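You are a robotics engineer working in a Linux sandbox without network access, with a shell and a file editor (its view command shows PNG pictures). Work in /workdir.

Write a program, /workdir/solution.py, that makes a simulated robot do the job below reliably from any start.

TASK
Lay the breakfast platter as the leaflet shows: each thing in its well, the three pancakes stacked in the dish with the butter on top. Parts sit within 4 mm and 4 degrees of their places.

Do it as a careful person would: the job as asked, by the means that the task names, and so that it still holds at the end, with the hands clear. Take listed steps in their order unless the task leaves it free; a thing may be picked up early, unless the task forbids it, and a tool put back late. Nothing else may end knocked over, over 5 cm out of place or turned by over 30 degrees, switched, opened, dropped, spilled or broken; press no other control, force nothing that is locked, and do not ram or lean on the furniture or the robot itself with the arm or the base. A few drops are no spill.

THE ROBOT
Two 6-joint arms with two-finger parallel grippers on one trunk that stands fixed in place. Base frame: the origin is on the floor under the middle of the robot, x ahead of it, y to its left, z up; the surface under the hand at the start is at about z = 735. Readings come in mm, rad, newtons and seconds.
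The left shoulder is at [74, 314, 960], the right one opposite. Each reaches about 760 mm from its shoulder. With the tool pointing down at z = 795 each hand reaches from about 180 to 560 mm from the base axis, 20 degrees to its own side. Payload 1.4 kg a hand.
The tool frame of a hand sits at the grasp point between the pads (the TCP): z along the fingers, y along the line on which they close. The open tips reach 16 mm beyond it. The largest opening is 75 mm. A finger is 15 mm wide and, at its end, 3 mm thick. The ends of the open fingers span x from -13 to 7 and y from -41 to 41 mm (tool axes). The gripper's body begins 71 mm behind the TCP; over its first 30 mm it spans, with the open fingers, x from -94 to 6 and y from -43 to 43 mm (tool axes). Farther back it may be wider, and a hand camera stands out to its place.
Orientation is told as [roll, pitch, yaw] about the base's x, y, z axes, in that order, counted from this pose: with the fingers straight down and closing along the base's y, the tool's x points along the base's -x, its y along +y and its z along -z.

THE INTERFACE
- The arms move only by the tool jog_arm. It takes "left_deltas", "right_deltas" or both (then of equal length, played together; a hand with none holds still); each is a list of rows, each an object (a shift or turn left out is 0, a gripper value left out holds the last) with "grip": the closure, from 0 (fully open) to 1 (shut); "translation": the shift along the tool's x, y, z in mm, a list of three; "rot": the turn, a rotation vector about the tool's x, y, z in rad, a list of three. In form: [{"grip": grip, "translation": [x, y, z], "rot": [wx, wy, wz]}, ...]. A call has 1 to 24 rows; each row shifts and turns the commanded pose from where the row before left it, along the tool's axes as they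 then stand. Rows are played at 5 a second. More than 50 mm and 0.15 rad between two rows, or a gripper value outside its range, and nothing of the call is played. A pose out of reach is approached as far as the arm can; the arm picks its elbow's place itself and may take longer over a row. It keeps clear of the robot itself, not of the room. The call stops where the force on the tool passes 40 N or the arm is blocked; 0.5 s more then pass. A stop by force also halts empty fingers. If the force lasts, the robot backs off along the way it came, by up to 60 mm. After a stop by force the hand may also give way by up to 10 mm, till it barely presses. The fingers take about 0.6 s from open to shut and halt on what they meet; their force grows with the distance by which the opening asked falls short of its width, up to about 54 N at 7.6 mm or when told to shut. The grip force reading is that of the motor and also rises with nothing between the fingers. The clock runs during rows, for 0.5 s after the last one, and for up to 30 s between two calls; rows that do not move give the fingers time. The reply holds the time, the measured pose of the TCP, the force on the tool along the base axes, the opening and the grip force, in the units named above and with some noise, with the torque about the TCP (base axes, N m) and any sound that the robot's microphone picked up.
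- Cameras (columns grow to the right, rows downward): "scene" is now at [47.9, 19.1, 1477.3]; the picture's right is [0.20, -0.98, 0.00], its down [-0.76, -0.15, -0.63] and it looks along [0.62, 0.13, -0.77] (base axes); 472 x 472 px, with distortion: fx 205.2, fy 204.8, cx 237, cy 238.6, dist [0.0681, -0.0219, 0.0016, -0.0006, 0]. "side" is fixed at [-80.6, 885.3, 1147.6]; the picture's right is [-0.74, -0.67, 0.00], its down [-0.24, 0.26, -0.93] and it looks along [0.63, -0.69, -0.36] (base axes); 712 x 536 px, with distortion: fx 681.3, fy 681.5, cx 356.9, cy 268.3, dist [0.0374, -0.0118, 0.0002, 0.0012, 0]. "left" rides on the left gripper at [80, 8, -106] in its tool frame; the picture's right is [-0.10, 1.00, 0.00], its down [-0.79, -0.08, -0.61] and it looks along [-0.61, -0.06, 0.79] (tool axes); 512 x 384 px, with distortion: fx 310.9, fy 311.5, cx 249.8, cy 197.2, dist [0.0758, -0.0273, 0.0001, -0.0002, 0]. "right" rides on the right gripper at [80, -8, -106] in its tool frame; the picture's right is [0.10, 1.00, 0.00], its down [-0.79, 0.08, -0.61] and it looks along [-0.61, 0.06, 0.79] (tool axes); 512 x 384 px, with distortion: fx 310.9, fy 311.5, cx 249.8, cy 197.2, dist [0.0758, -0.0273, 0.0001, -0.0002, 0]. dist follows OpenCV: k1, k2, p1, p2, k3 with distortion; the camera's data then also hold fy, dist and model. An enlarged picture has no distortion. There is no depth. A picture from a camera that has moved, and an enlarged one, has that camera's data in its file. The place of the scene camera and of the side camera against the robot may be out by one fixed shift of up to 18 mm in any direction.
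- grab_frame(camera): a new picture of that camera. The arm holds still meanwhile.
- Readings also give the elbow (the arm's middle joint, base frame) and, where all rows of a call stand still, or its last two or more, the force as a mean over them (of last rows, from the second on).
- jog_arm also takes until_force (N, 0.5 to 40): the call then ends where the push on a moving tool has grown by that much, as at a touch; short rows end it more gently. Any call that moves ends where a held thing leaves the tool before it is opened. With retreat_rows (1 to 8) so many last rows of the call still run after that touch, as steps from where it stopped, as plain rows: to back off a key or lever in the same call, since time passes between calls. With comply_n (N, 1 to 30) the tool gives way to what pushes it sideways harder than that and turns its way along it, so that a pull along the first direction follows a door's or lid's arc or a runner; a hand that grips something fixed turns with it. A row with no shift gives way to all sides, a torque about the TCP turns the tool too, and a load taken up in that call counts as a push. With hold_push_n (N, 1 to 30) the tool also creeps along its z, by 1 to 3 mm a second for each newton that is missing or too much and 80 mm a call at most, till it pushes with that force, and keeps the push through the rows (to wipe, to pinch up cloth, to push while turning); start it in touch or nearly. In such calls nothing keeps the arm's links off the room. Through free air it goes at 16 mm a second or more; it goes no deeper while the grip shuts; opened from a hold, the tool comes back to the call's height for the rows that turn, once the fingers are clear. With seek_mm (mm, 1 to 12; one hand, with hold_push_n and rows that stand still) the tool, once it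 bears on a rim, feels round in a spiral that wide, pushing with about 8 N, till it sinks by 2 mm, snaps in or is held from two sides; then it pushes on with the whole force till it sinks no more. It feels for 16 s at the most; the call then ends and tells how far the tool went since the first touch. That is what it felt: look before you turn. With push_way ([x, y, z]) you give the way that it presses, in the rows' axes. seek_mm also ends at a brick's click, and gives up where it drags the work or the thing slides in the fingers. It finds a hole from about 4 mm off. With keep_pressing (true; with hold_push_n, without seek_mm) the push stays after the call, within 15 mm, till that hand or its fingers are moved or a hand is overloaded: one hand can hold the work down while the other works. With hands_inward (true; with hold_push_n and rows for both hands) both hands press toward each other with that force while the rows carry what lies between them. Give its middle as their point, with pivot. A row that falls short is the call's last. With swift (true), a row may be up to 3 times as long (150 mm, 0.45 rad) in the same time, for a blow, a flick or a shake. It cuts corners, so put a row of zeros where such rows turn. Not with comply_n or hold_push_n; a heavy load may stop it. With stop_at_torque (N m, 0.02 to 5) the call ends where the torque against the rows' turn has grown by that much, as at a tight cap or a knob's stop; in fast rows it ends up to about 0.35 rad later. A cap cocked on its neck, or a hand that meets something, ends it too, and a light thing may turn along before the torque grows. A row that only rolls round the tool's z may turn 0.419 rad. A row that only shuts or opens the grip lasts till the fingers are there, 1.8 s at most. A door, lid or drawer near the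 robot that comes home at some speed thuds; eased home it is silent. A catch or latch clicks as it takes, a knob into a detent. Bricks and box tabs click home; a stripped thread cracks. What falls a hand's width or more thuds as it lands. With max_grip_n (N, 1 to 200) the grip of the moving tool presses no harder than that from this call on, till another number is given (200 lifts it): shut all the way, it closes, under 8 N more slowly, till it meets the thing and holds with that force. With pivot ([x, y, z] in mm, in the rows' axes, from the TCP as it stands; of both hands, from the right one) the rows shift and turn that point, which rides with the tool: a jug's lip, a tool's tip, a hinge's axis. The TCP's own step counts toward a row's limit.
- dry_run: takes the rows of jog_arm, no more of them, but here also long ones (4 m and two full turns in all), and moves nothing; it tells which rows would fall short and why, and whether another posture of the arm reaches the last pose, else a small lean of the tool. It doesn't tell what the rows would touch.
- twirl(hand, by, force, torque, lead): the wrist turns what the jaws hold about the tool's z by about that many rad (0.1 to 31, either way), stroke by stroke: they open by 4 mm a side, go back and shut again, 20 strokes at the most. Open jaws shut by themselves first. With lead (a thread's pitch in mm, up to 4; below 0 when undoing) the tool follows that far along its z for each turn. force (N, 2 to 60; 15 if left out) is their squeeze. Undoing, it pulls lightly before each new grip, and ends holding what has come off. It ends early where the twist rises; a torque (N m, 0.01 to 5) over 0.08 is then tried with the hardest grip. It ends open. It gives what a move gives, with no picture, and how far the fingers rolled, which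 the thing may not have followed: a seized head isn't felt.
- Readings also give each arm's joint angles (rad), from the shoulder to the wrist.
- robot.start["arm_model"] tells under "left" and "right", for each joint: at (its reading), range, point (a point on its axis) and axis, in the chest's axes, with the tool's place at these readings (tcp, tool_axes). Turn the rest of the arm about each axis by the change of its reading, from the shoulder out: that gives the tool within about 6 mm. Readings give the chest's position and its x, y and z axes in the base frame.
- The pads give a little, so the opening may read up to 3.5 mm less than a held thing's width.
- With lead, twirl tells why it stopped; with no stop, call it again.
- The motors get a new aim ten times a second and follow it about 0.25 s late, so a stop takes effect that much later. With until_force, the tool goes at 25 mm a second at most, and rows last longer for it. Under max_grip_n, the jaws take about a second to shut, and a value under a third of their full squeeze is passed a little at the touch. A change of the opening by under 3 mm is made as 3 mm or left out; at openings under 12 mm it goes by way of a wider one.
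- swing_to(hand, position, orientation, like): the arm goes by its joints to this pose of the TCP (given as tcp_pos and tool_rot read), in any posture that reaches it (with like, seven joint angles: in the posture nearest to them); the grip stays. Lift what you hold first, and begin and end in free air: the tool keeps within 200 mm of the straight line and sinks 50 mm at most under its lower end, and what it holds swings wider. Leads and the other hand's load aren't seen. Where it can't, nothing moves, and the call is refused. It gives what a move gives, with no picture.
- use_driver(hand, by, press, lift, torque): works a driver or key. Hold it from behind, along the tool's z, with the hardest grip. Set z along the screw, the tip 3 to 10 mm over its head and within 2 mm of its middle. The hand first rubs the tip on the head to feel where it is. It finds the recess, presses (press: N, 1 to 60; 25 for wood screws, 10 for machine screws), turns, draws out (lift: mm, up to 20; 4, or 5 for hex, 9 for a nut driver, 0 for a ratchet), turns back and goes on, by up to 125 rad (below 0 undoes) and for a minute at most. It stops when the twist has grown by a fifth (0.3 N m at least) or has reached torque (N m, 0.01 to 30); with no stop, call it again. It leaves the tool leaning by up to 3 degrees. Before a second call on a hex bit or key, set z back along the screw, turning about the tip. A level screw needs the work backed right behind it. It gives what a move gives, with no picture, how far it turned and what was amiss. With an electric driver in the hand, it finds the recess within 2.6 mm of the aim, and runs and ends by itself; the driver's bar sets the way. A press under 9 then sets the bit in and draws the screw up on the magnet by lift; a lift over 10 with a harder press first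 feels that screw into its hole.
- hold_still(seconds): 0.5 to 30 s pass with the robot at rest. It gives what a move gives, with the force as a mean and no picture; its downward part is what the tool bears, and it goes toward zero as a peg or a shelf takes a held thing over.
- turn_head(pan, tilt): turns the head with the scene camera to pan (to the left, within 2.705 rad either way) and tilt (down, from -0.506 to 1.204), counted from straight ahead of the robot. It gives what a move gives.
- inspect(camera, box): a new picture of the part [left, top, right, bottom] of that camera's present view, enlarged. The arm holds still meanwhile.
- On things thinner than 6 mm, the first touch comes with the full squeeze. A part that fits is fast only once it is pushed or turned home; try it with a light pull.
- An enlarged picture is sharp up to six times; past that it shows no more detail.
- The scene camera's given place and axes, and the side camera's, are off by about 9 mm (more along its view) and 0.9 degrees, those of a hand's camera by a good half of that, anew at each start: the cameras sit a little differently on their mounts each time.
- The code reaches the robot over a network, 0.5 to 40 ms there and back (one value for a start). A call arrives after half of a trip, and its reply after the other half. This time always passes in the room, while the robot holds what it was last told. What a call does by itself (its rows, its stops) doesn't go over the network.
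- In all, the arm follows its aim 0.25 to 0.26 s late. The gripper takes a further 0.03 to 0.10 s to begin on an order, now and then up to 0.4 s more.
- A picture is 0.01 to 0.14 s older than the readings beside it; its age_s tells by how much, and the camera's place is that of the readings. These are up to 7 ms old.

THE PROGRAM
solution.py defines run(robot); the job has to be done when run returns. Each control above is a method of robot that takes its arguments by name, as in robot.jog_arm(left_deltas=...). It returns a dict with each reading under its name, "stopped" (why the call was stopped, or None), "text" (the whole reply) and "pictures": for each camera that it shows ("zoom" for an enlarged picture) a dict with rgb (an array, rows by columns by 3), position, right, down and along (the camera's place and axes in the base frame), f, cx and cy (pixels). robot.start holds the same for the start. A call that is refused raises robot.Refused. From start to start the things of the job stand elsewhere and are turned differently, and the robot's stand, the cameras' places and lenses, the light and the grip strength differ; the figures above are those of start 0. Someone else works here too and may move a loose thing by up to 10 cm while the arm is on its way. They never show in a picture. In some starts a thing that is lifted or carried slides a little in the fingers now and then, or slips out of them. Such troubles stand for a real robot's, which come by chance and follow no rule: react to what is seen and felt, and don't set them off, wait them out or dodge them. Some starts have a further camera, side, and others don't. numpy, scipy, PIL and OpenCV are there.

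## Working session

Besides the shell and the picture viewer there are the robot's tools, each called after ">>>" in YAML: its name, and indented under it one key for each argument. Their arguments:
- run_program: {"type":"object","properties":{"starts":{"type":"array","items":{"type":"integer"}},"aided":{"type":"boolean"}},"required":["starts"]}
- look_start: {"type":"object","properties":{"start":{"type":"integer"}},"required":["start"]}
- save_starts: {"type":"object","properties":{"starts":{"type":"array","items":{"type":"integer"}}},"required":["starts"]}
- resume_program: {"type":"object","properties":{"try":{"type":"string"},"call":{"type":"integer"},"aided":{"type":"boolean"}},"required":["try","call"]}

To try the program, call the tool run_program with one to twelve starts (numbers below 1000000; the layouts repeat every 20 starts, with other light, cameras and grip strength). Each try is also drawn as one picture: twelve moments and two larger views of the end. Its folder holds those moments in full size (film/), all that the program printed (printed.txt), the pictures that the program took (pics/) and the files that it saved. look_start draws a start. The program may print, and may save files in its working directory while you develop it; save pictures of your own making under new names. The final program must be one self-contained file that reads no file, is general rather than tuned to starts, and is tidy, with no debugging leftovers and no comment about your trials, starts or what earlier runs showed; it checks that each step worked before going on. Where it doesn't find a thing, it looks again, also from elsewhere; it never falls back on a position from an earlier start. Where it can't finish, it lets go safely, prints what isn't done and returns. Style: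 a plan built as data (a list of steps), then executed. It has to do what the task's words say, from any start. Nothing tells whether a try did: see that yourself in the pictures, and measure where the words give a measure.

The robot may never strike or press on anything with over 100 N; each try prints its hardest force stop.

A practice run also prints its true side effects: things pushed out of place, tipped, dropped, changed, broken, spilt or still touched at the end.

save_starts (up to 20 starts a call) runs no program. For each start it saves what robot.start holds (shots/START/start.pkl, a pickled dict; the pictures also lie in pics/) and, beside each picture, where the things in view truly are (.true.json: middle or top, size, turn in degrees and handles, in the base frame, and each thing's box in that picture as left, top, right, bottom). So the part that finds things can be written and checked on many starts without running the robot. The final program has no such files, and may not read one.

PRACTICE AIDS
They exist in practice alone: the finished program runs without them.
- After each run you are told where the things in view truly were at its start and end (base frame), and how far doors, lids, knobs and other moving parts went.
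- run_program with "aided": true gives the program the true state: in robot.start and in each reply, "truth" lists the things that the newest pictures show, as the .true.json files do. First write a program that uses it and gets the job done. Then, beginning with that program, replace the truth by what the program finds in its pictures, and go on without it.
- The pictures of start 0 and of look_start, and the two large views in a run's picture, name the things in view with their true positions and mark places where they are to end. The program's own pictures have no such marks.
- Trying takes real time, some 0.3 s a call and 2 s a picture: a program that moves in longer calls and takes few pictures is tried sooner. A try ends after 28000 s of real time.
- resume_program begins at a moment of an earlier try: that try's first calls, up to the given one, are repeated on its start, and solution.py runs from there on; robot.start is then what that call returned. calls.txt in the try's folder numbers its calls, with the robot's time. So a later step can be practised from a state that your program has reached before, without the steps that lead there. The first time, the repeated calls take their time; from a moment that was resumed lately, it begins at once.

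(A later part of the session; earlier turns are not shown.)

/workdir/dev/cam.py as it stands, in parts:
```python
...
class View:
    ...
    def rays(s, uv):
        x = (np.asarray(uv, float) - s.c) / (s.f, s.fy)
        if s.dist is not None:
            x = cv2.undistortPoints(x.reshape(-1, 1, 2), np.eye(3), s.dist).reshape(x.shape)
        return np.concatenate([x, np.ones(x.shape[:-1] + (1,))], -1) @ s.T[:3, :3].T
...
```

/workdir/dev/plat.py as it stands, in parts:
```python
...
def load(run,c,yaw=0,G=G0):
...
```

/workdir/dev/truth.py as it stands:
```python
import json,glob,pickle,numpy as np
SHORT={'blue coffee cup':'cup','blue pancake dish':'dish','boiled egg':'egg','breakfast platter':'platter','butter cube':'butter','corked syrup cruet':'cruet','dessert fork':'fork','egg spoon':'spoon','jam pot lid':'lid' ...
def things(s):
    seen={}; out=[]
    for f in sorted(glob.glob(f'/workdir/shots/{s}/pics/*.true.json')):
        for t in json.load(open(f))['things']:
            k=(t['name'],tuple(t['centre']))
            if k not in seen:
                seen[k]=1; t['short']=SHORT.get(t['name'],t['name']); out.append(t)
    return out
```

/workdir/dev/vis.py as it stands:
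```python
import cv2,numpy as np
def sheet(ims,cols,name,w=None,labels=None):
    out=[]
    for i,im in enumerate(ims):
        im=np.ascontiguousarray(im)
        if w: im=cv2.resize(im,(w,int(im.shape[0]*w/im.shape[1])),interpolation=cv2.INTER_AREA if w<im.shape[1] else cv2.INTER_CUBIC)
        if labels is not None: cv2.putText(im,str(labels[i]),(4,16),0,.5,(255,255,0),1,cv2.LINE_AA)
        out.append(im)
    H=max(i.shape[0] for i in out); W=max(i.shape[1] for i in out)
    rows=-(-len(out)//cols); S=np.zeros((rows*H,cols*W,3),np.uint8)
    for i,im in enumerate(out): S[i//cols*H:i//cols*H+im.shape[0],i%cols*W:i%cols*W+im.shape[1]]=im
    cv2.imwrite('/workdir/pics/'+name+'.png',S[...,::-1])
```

```bash
cd /workdir/dev; cat > data.py <<'E'
import pickle,glob,numpy as np
from truth import SHORT
RUN={int(d.split('start')[1])%20:d for d in glob.glob('/workdir/runs/00[789]_start*')}
def log(k): return pickle.load(open(RUN[k]+'/log.pkl','rb'))
def truth(L):
    out=[]
    for t in L[-1]['truth']:
        t=dict(t,short=SHORT.get(t['name'],t['name']))
        if not any(o['name']==t['name'] and np.linalg.norm(np.subtract(o['centre'],t['centre']))<8 for o in out): out.append(t)
    return out
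E
cat > t2.py <<'E'
from data import *
from vis import *
ims=[]
for k in range(20):
    L=log(k); ims.append([l for l in L if l['tag']=='scene'][0]['pics']['scene']['rgb'])
    if k==0: print(truth(L)[:3])
sheet([i[100:400] for i in ims],4,'scenes',labels=range(20))
L=log(14); sheet([l['pics']['zoom']['rgb'] for l in L if l['tag']=='tile'],3,'tiles',w=600); print([l['pics']['zoom']['rgb'].shape for l in L if l['tag']=='tile'])
E
python t2.py
```

```text
[{'name': 'breakfast platter', 'centre': [465.0, 125.0, 742.0], 'size': [360.0, 230.0, 15.0], 'yaw': -90.0, 'tilt': 0, 'foot_top_z': [735.0, 750.0], 'short': 'platter'}, {'name': 'blue pancake dish', 'centre': [618.0, 548.0, 755.0], 'size': [132.0, 132.0, 27.0], 'yaw': -99.0, 'tilt': 8, 'foot_top_z': [732.0, 779.0], 'short': 'dish'}, {'name': 'mini pancake', 'centre': [324.0, 535.0, 755.0], 'size': [55.0, 55.0, 24.0], 'yaw': -53.0, 'tilt': 0, 'foot_top_z': [743.0, 767.0], 'short': 'pancake'}]
[(472, 472, 3), (472, 472, 3), (472, 472, 3), (472, 472, 3), (472, 472, 3), (472, 472, 3)]
```

View /workdir/pics/scenes.png

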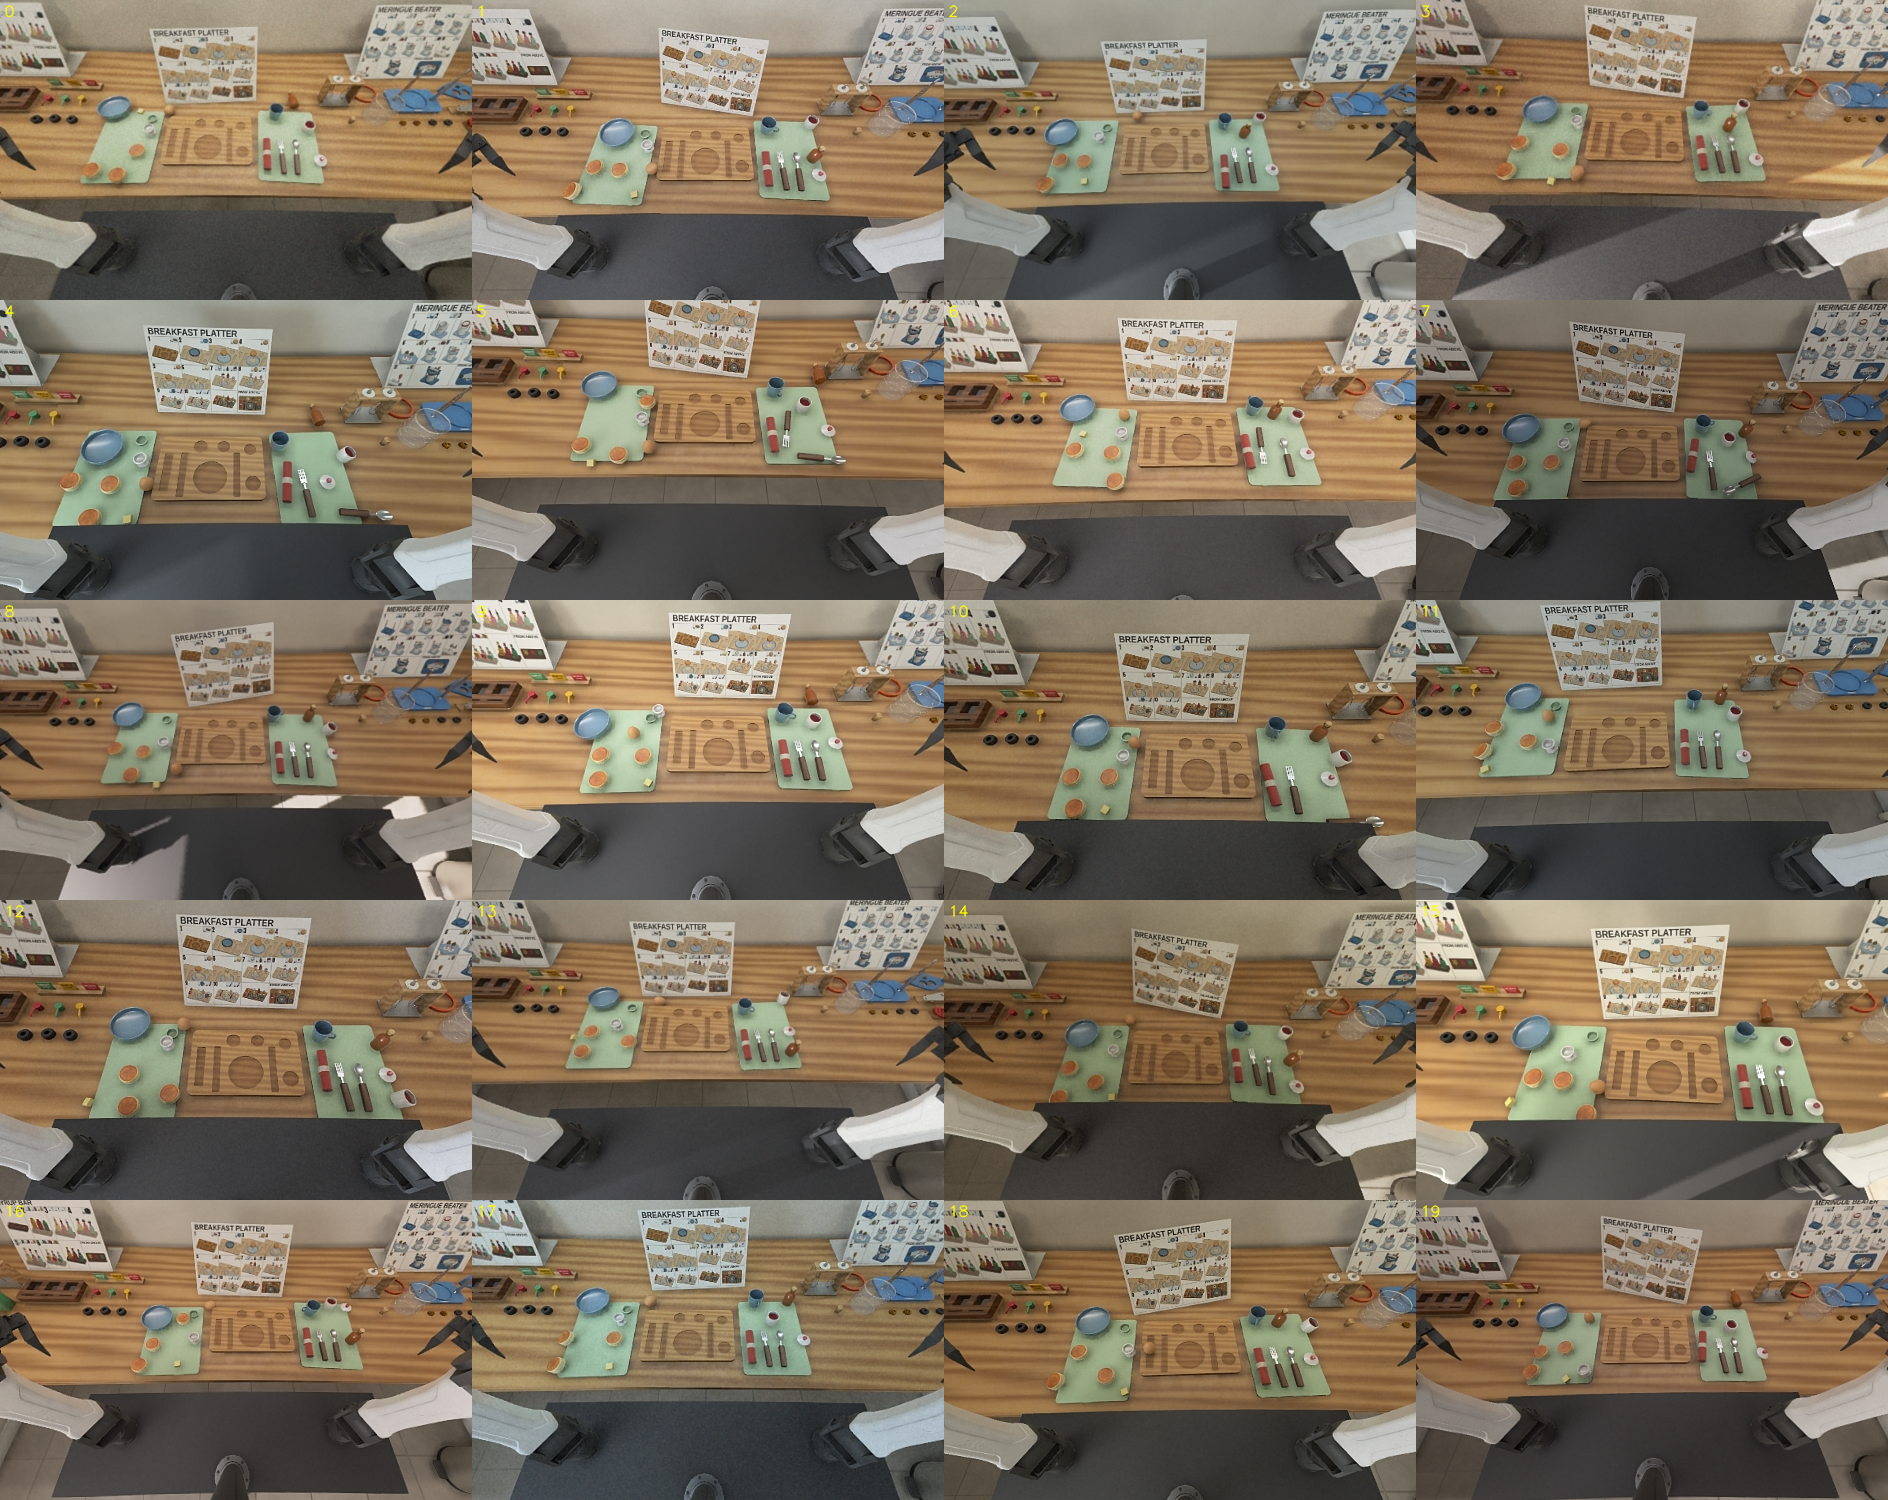

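View /workdir/pics/tiles.png

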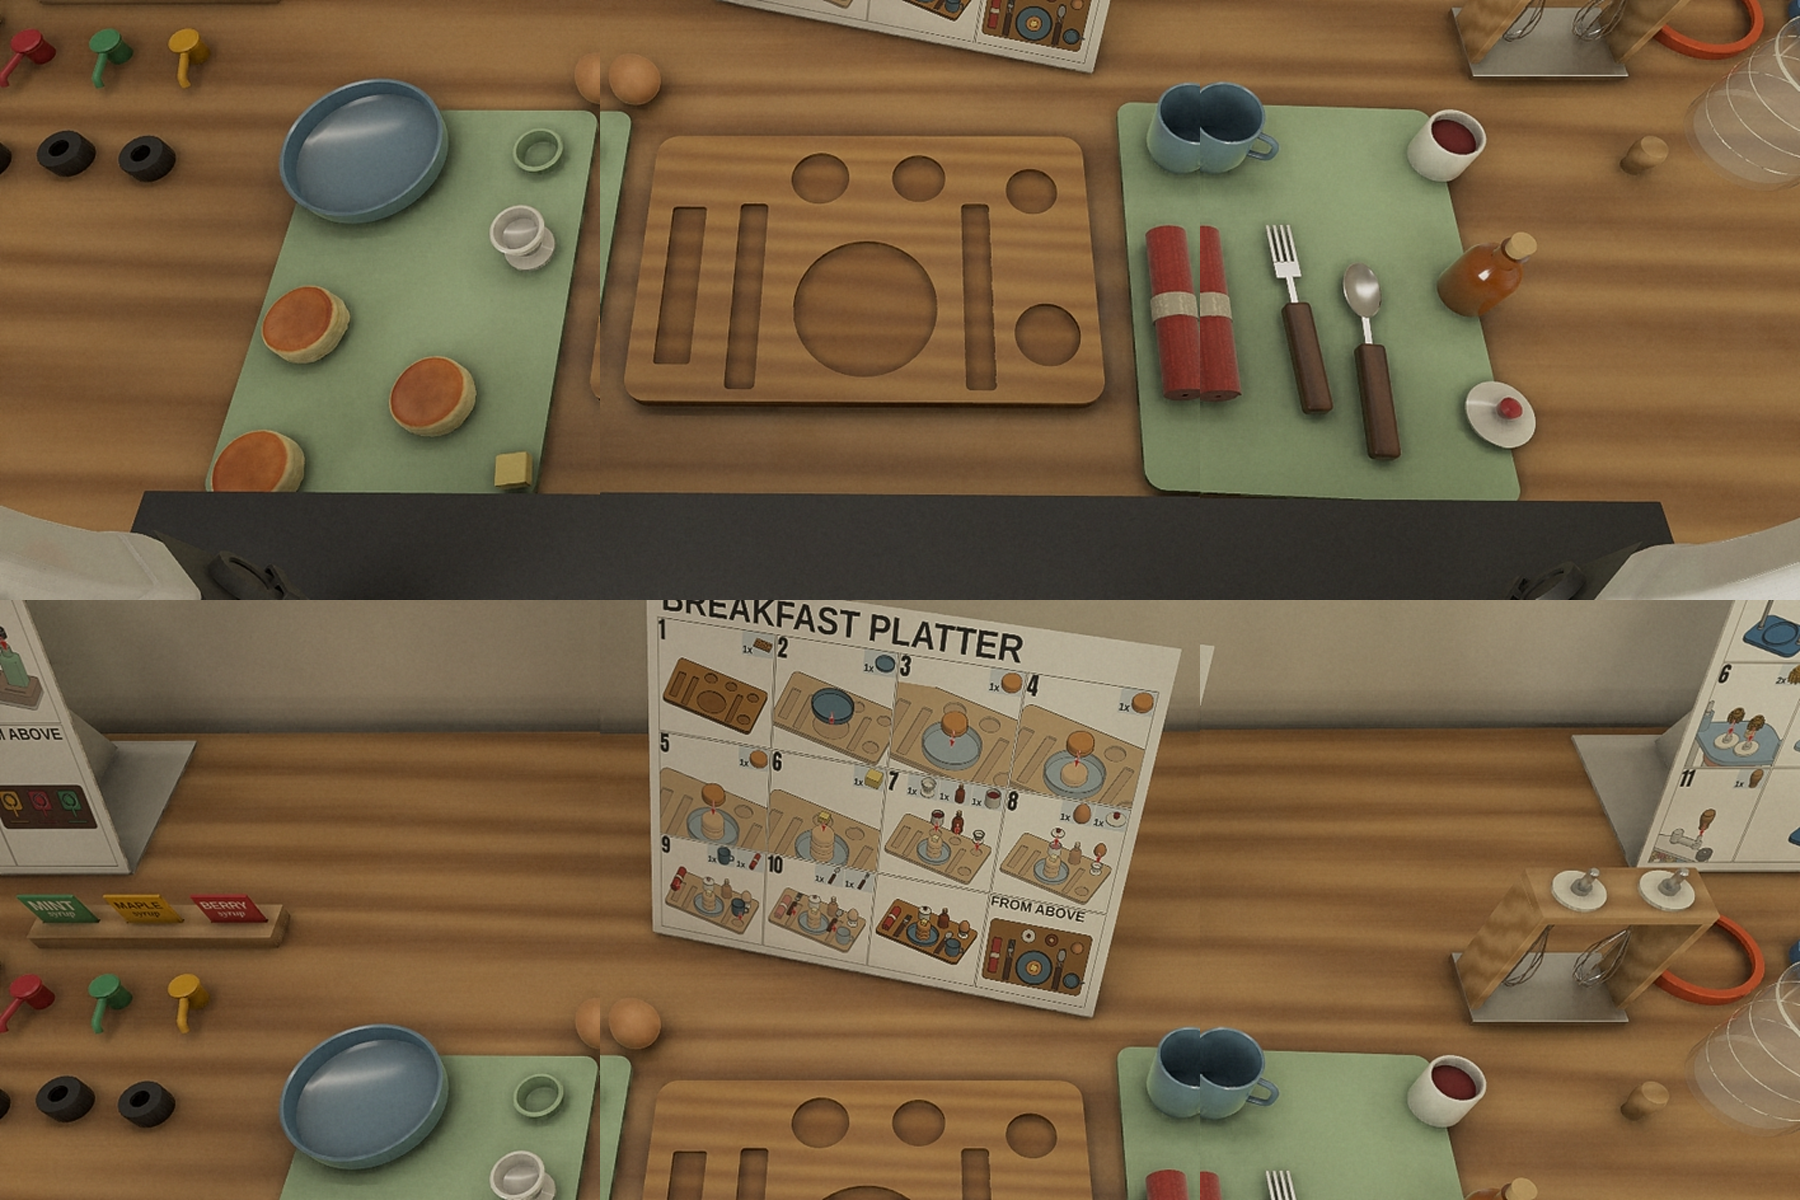

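```bash
cd /workdir/dev; cat > t2.py <<'E'
from data import *
from vis import *
from cam import *
ims=[];lab=[]
for k in range(20):
    L=log(k); st=L[-1]['start']
    if 'side' in st['pictures']: ims.append(st['pictures']['side']['rgb']); lab.append(k); print(k,st['pictures']['side']['position'],st['pictures']['side']['along'])
sheet(ims[:6],3,'sides',labels=lab,w=640)
E
python t2.py
```

```text
0 [ 890.8 -683.8 1241.7] [-0.55    0.6868 -0.4751]
1 [ 136.2  919.9 1163.8] [ 0.2456 -0.8816 -0.4031]
2 [  67.6 -860.9 1063.5] [ 0.4206  0.8749 -0.2401]
3 [ 707.3 -762.6 1253. ] [-0.2994  0.809  -0.5058]
4 [  66.8 -826.1 1258.6] [ 0.3902  0.7609 -0.5184]
5 [ 872.3  907.8 1178.3] [-0.4651 -0.7985 -0.3824]
6 [-653.3 1203.9 1475.2] [ 0.6371 -0.6876 -0.3483]
7 [ 282.3 1008.  1124.7] [ 0.0338 -0.9338 -0.3561]
8 [-166.8 1119.3 1388.7] [ 0.5122 -0.7479 -0.4223]
9 [ -17.9 -865.3 1069.2] [ 0.5061  0.8276 -0.2426]
10 [ 316.2  845.1 1259. ] [ 0.0372 -0.8681 -0.4949]
11 [-231.2 1167.2 1258.5] [ 0.541  -0.7673 -0.3444]
12 [  53.  -928.  1048.6] [ 0.3206  0.9155 -0.2429]
13 [  52.3 -781.2 1151.1] [ 0.5465  0.7649 -0.3409]
14 [ 112.1 1301.  1144.2] [ 0.1576 -0.9602 -0.2305]
15 [ 161.1 -883.5 1221.3] [ 0.3092  0.7997 -0.5147]
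16 [ -87.3 -880.1 1089.9] [ 0.5938  0.7567 -0.2733]
17 [-440.7  907.1 1430.4] [ 0.6591 -0.6003 -0.4531]
18 [ 355.2 -971.8 1096.8] [ 0.0373  0.9468 -0.3197]
19 [ 255.4  976.  1143.3] [ 0.082  -0.9304 -0.3574]
```

View /workdir/pics/sides.png

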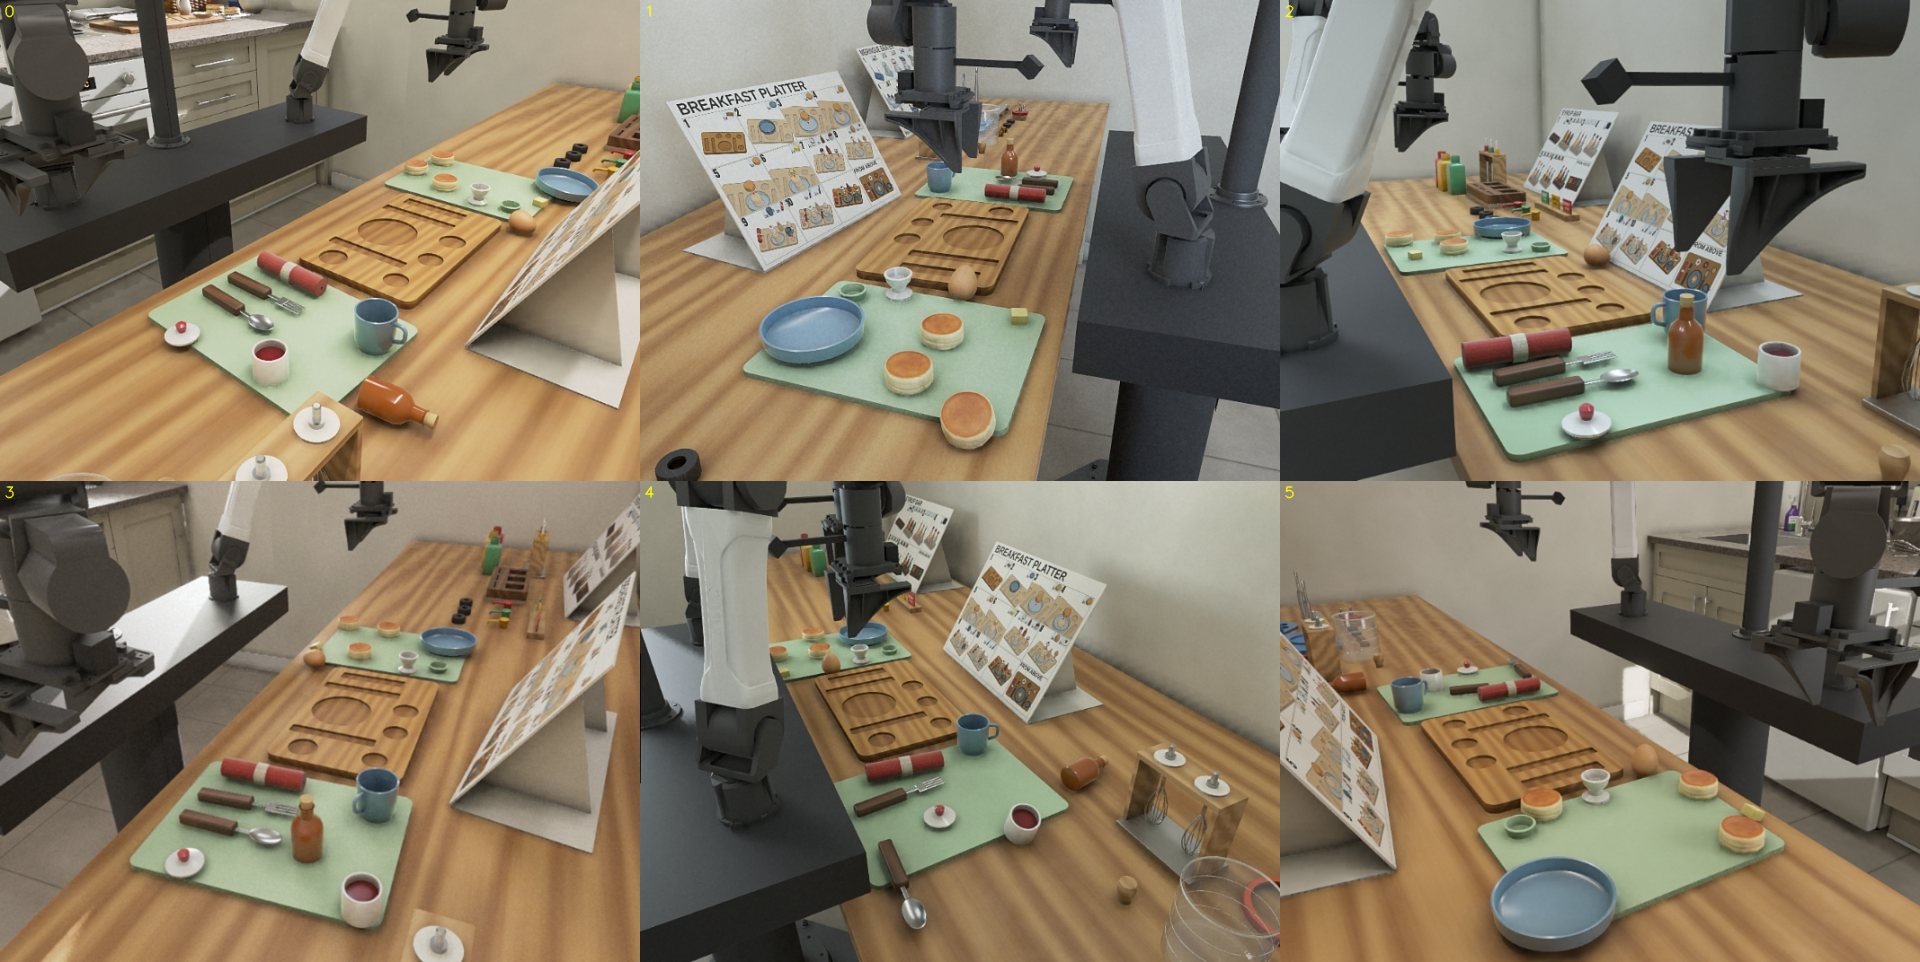

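```bash
cd /workdir/dev; cat > t2.py <<'E'
from data import *
from vis import *
from cam import *
np.set_printoptions(precision=1,suppress=True)
def tri(*obs):
    A=np.zeros((3,3));b=np.zeros(3)
    for v,uv in obs:
        d=v.rays(np.array(uv,float)); d/=np.linalg.norm(d); P=np.eye(3)-np.outer(d,d); A+=P;b+=P@v.T[:3,3]
    return np.linalg.solve(A,b)
S={};C={}
for k in range(6):
    L=log(k); S[k]=View(L[-1]['start']['pictures']['side']); C[k]=View([l for l in L if l['tag']=='scene'][0]['pics']['scene']); print(S[k].w,S[k].h)
def s(k,x,y): f=S[k].w/640; return S[k],((x-k%3*640)*f,(y-k//3*481)*f)
def c(k,x,y): return C[k],(x-k%4*472,y-k//4*300+100)
print('left top',tri(s(0,367,116),s(3,288,588),s(1,1077,322),c(0,82,208)))
print('left bottom',tri(s(0,366,141),s(3,287,611),s(1,1074,373)))
print('right top',tri(s(0,14,257),s(2,1452,378),s(4,864,851),s(5,1571,610),c(0,391,212)))
print('right bottom',tri(s(0,18,291),s(2,1455,455),s(4,868,893),s(5,1571,634)))
print('leaflet1',tri(s(1,667,102),c(1,659,29)),tri(s(1,838,72),c(1,769,39)),tri(s(1,766,270),c(1,659,103)),tri(s(1,901,192),c(1,754,116)))
print('leaflet4',tri(s(4,997,542),c(4,143,326)),tri(s(4,1106,583),c(4,272,330)),tri(s(4,943,651),c(4,156,411)),tri(s(4,1028,722),c(4,267,416)))
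for k in range(20):
    T=truth(log(k)); print(k,[(t['short'],t['centre']) for t in T if t['centre'][0]<250 and abs(t['centre'][1])<700])
E
python t2.py
```

```text
712 536
712 536
712 536
712 536
712 536
712 536
left top [153.5 439.1 868.3]
left bottom [154.2 436.1 807.4]
right top [ 154.5 -438.3  860.5]
right bottom [ 156.6 -441.9  802.8]
leaflet1 [799.4 194.6 996.7] [ 716.9 -207.6 1005.9] [646.9 226.5 746.8] [ 571.7 -188.9  753.6]
leaflet4 [754.  316.9 981.8] [ 727.8 -117.7  989.9] [604.8 335.2 707.9] [ 569.4 -122.   733.2]
0 []
1 [('butter', [246.0, 271.0, 750.0])]
2 []
3 []
4 [('pancake', [198.0, 413.0, 755.0]), ('butter', [195.0, 308.0, 750.0]), ('spoon', [211.0, -399.0, 751.0])]
5 []
6 []
7 [('pancake', [225.0, 447.0, 755.0]), ('butter', [183.0, 286.0, 747.0]), ('spoon', [238.0, -318.0, 751.0])]
8 []
9 []
10 [('pancake', [215.0, 347.0, 755.0]), ('butter', [211.0, 257.0, 750.0]), ('spoon', [186.0, -468.0, 751.0])]
11 []
12 [('pancake', [216.0, 313.0, 755.0]), ('butter', [232.0, 435.0, 747.0]), ('pot', [241.0, -479.0, 762.0])]
13 []
14 [('pancake', [196.0, 431.0, 755.0]), ('butter', [200.0, 250.0, 750.0]), ('lid', [244.0, -415.0, 756.0])]
15 [('pancake', [195.0, 197.0, 755.0]), ('butter', [235.0, 428.0, 749.0]), ('lid', [227.0, -457.0, 756.0])]
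16 []
17 []
18 [('butter', [246.0, 198.0, 750.0])]
19 [('butter', [246.0, 325.0, 750.0])]
```

```bash
cd /workdir/dev
cat > t2.py <<'E'
from data import *
from vis import *
ims=[];lab=[]
for k in (0,7):
    L=log(k)
    for l in L:
        if l['name']=='inspect' and l['k']['camera']!='scene' and l['tag'] in SHORT: ims.append(l['pics']['zoom']['rgb']); lab.append(SHORT[l['tag']])
sheet(ims,6,'hz',labels=lab,w=330)
L=pickle.load(open('../runs/005_start17/log.pkl','rb'))
ims=[l['pics']['zoom']['rgb'] for l in L if l['name']=='inspect']; lab=[l['tag'] for l in L if l['name']=='inspect']; print(lab)
sheet(ims,5,'sz',labels=lab,w=400)
E
python t2.py
```

```text
['breakfast platter', 'blue pancake dish', 'mini pancake', 'mini pancake', 'mini pancake', 'butter cube', 'white egg cup', 'boiled egg', 'blue coffee cup', 'corked syrup cruet', 'white jam pot', 'jam pot lid', 'rolled red napkin', 'dessert fork', 'egg spoon', 'green prep board', 'gripper', 'gripper', 'gripper', 'gripper', 'gripper', 'gripper', 'gripper']
```

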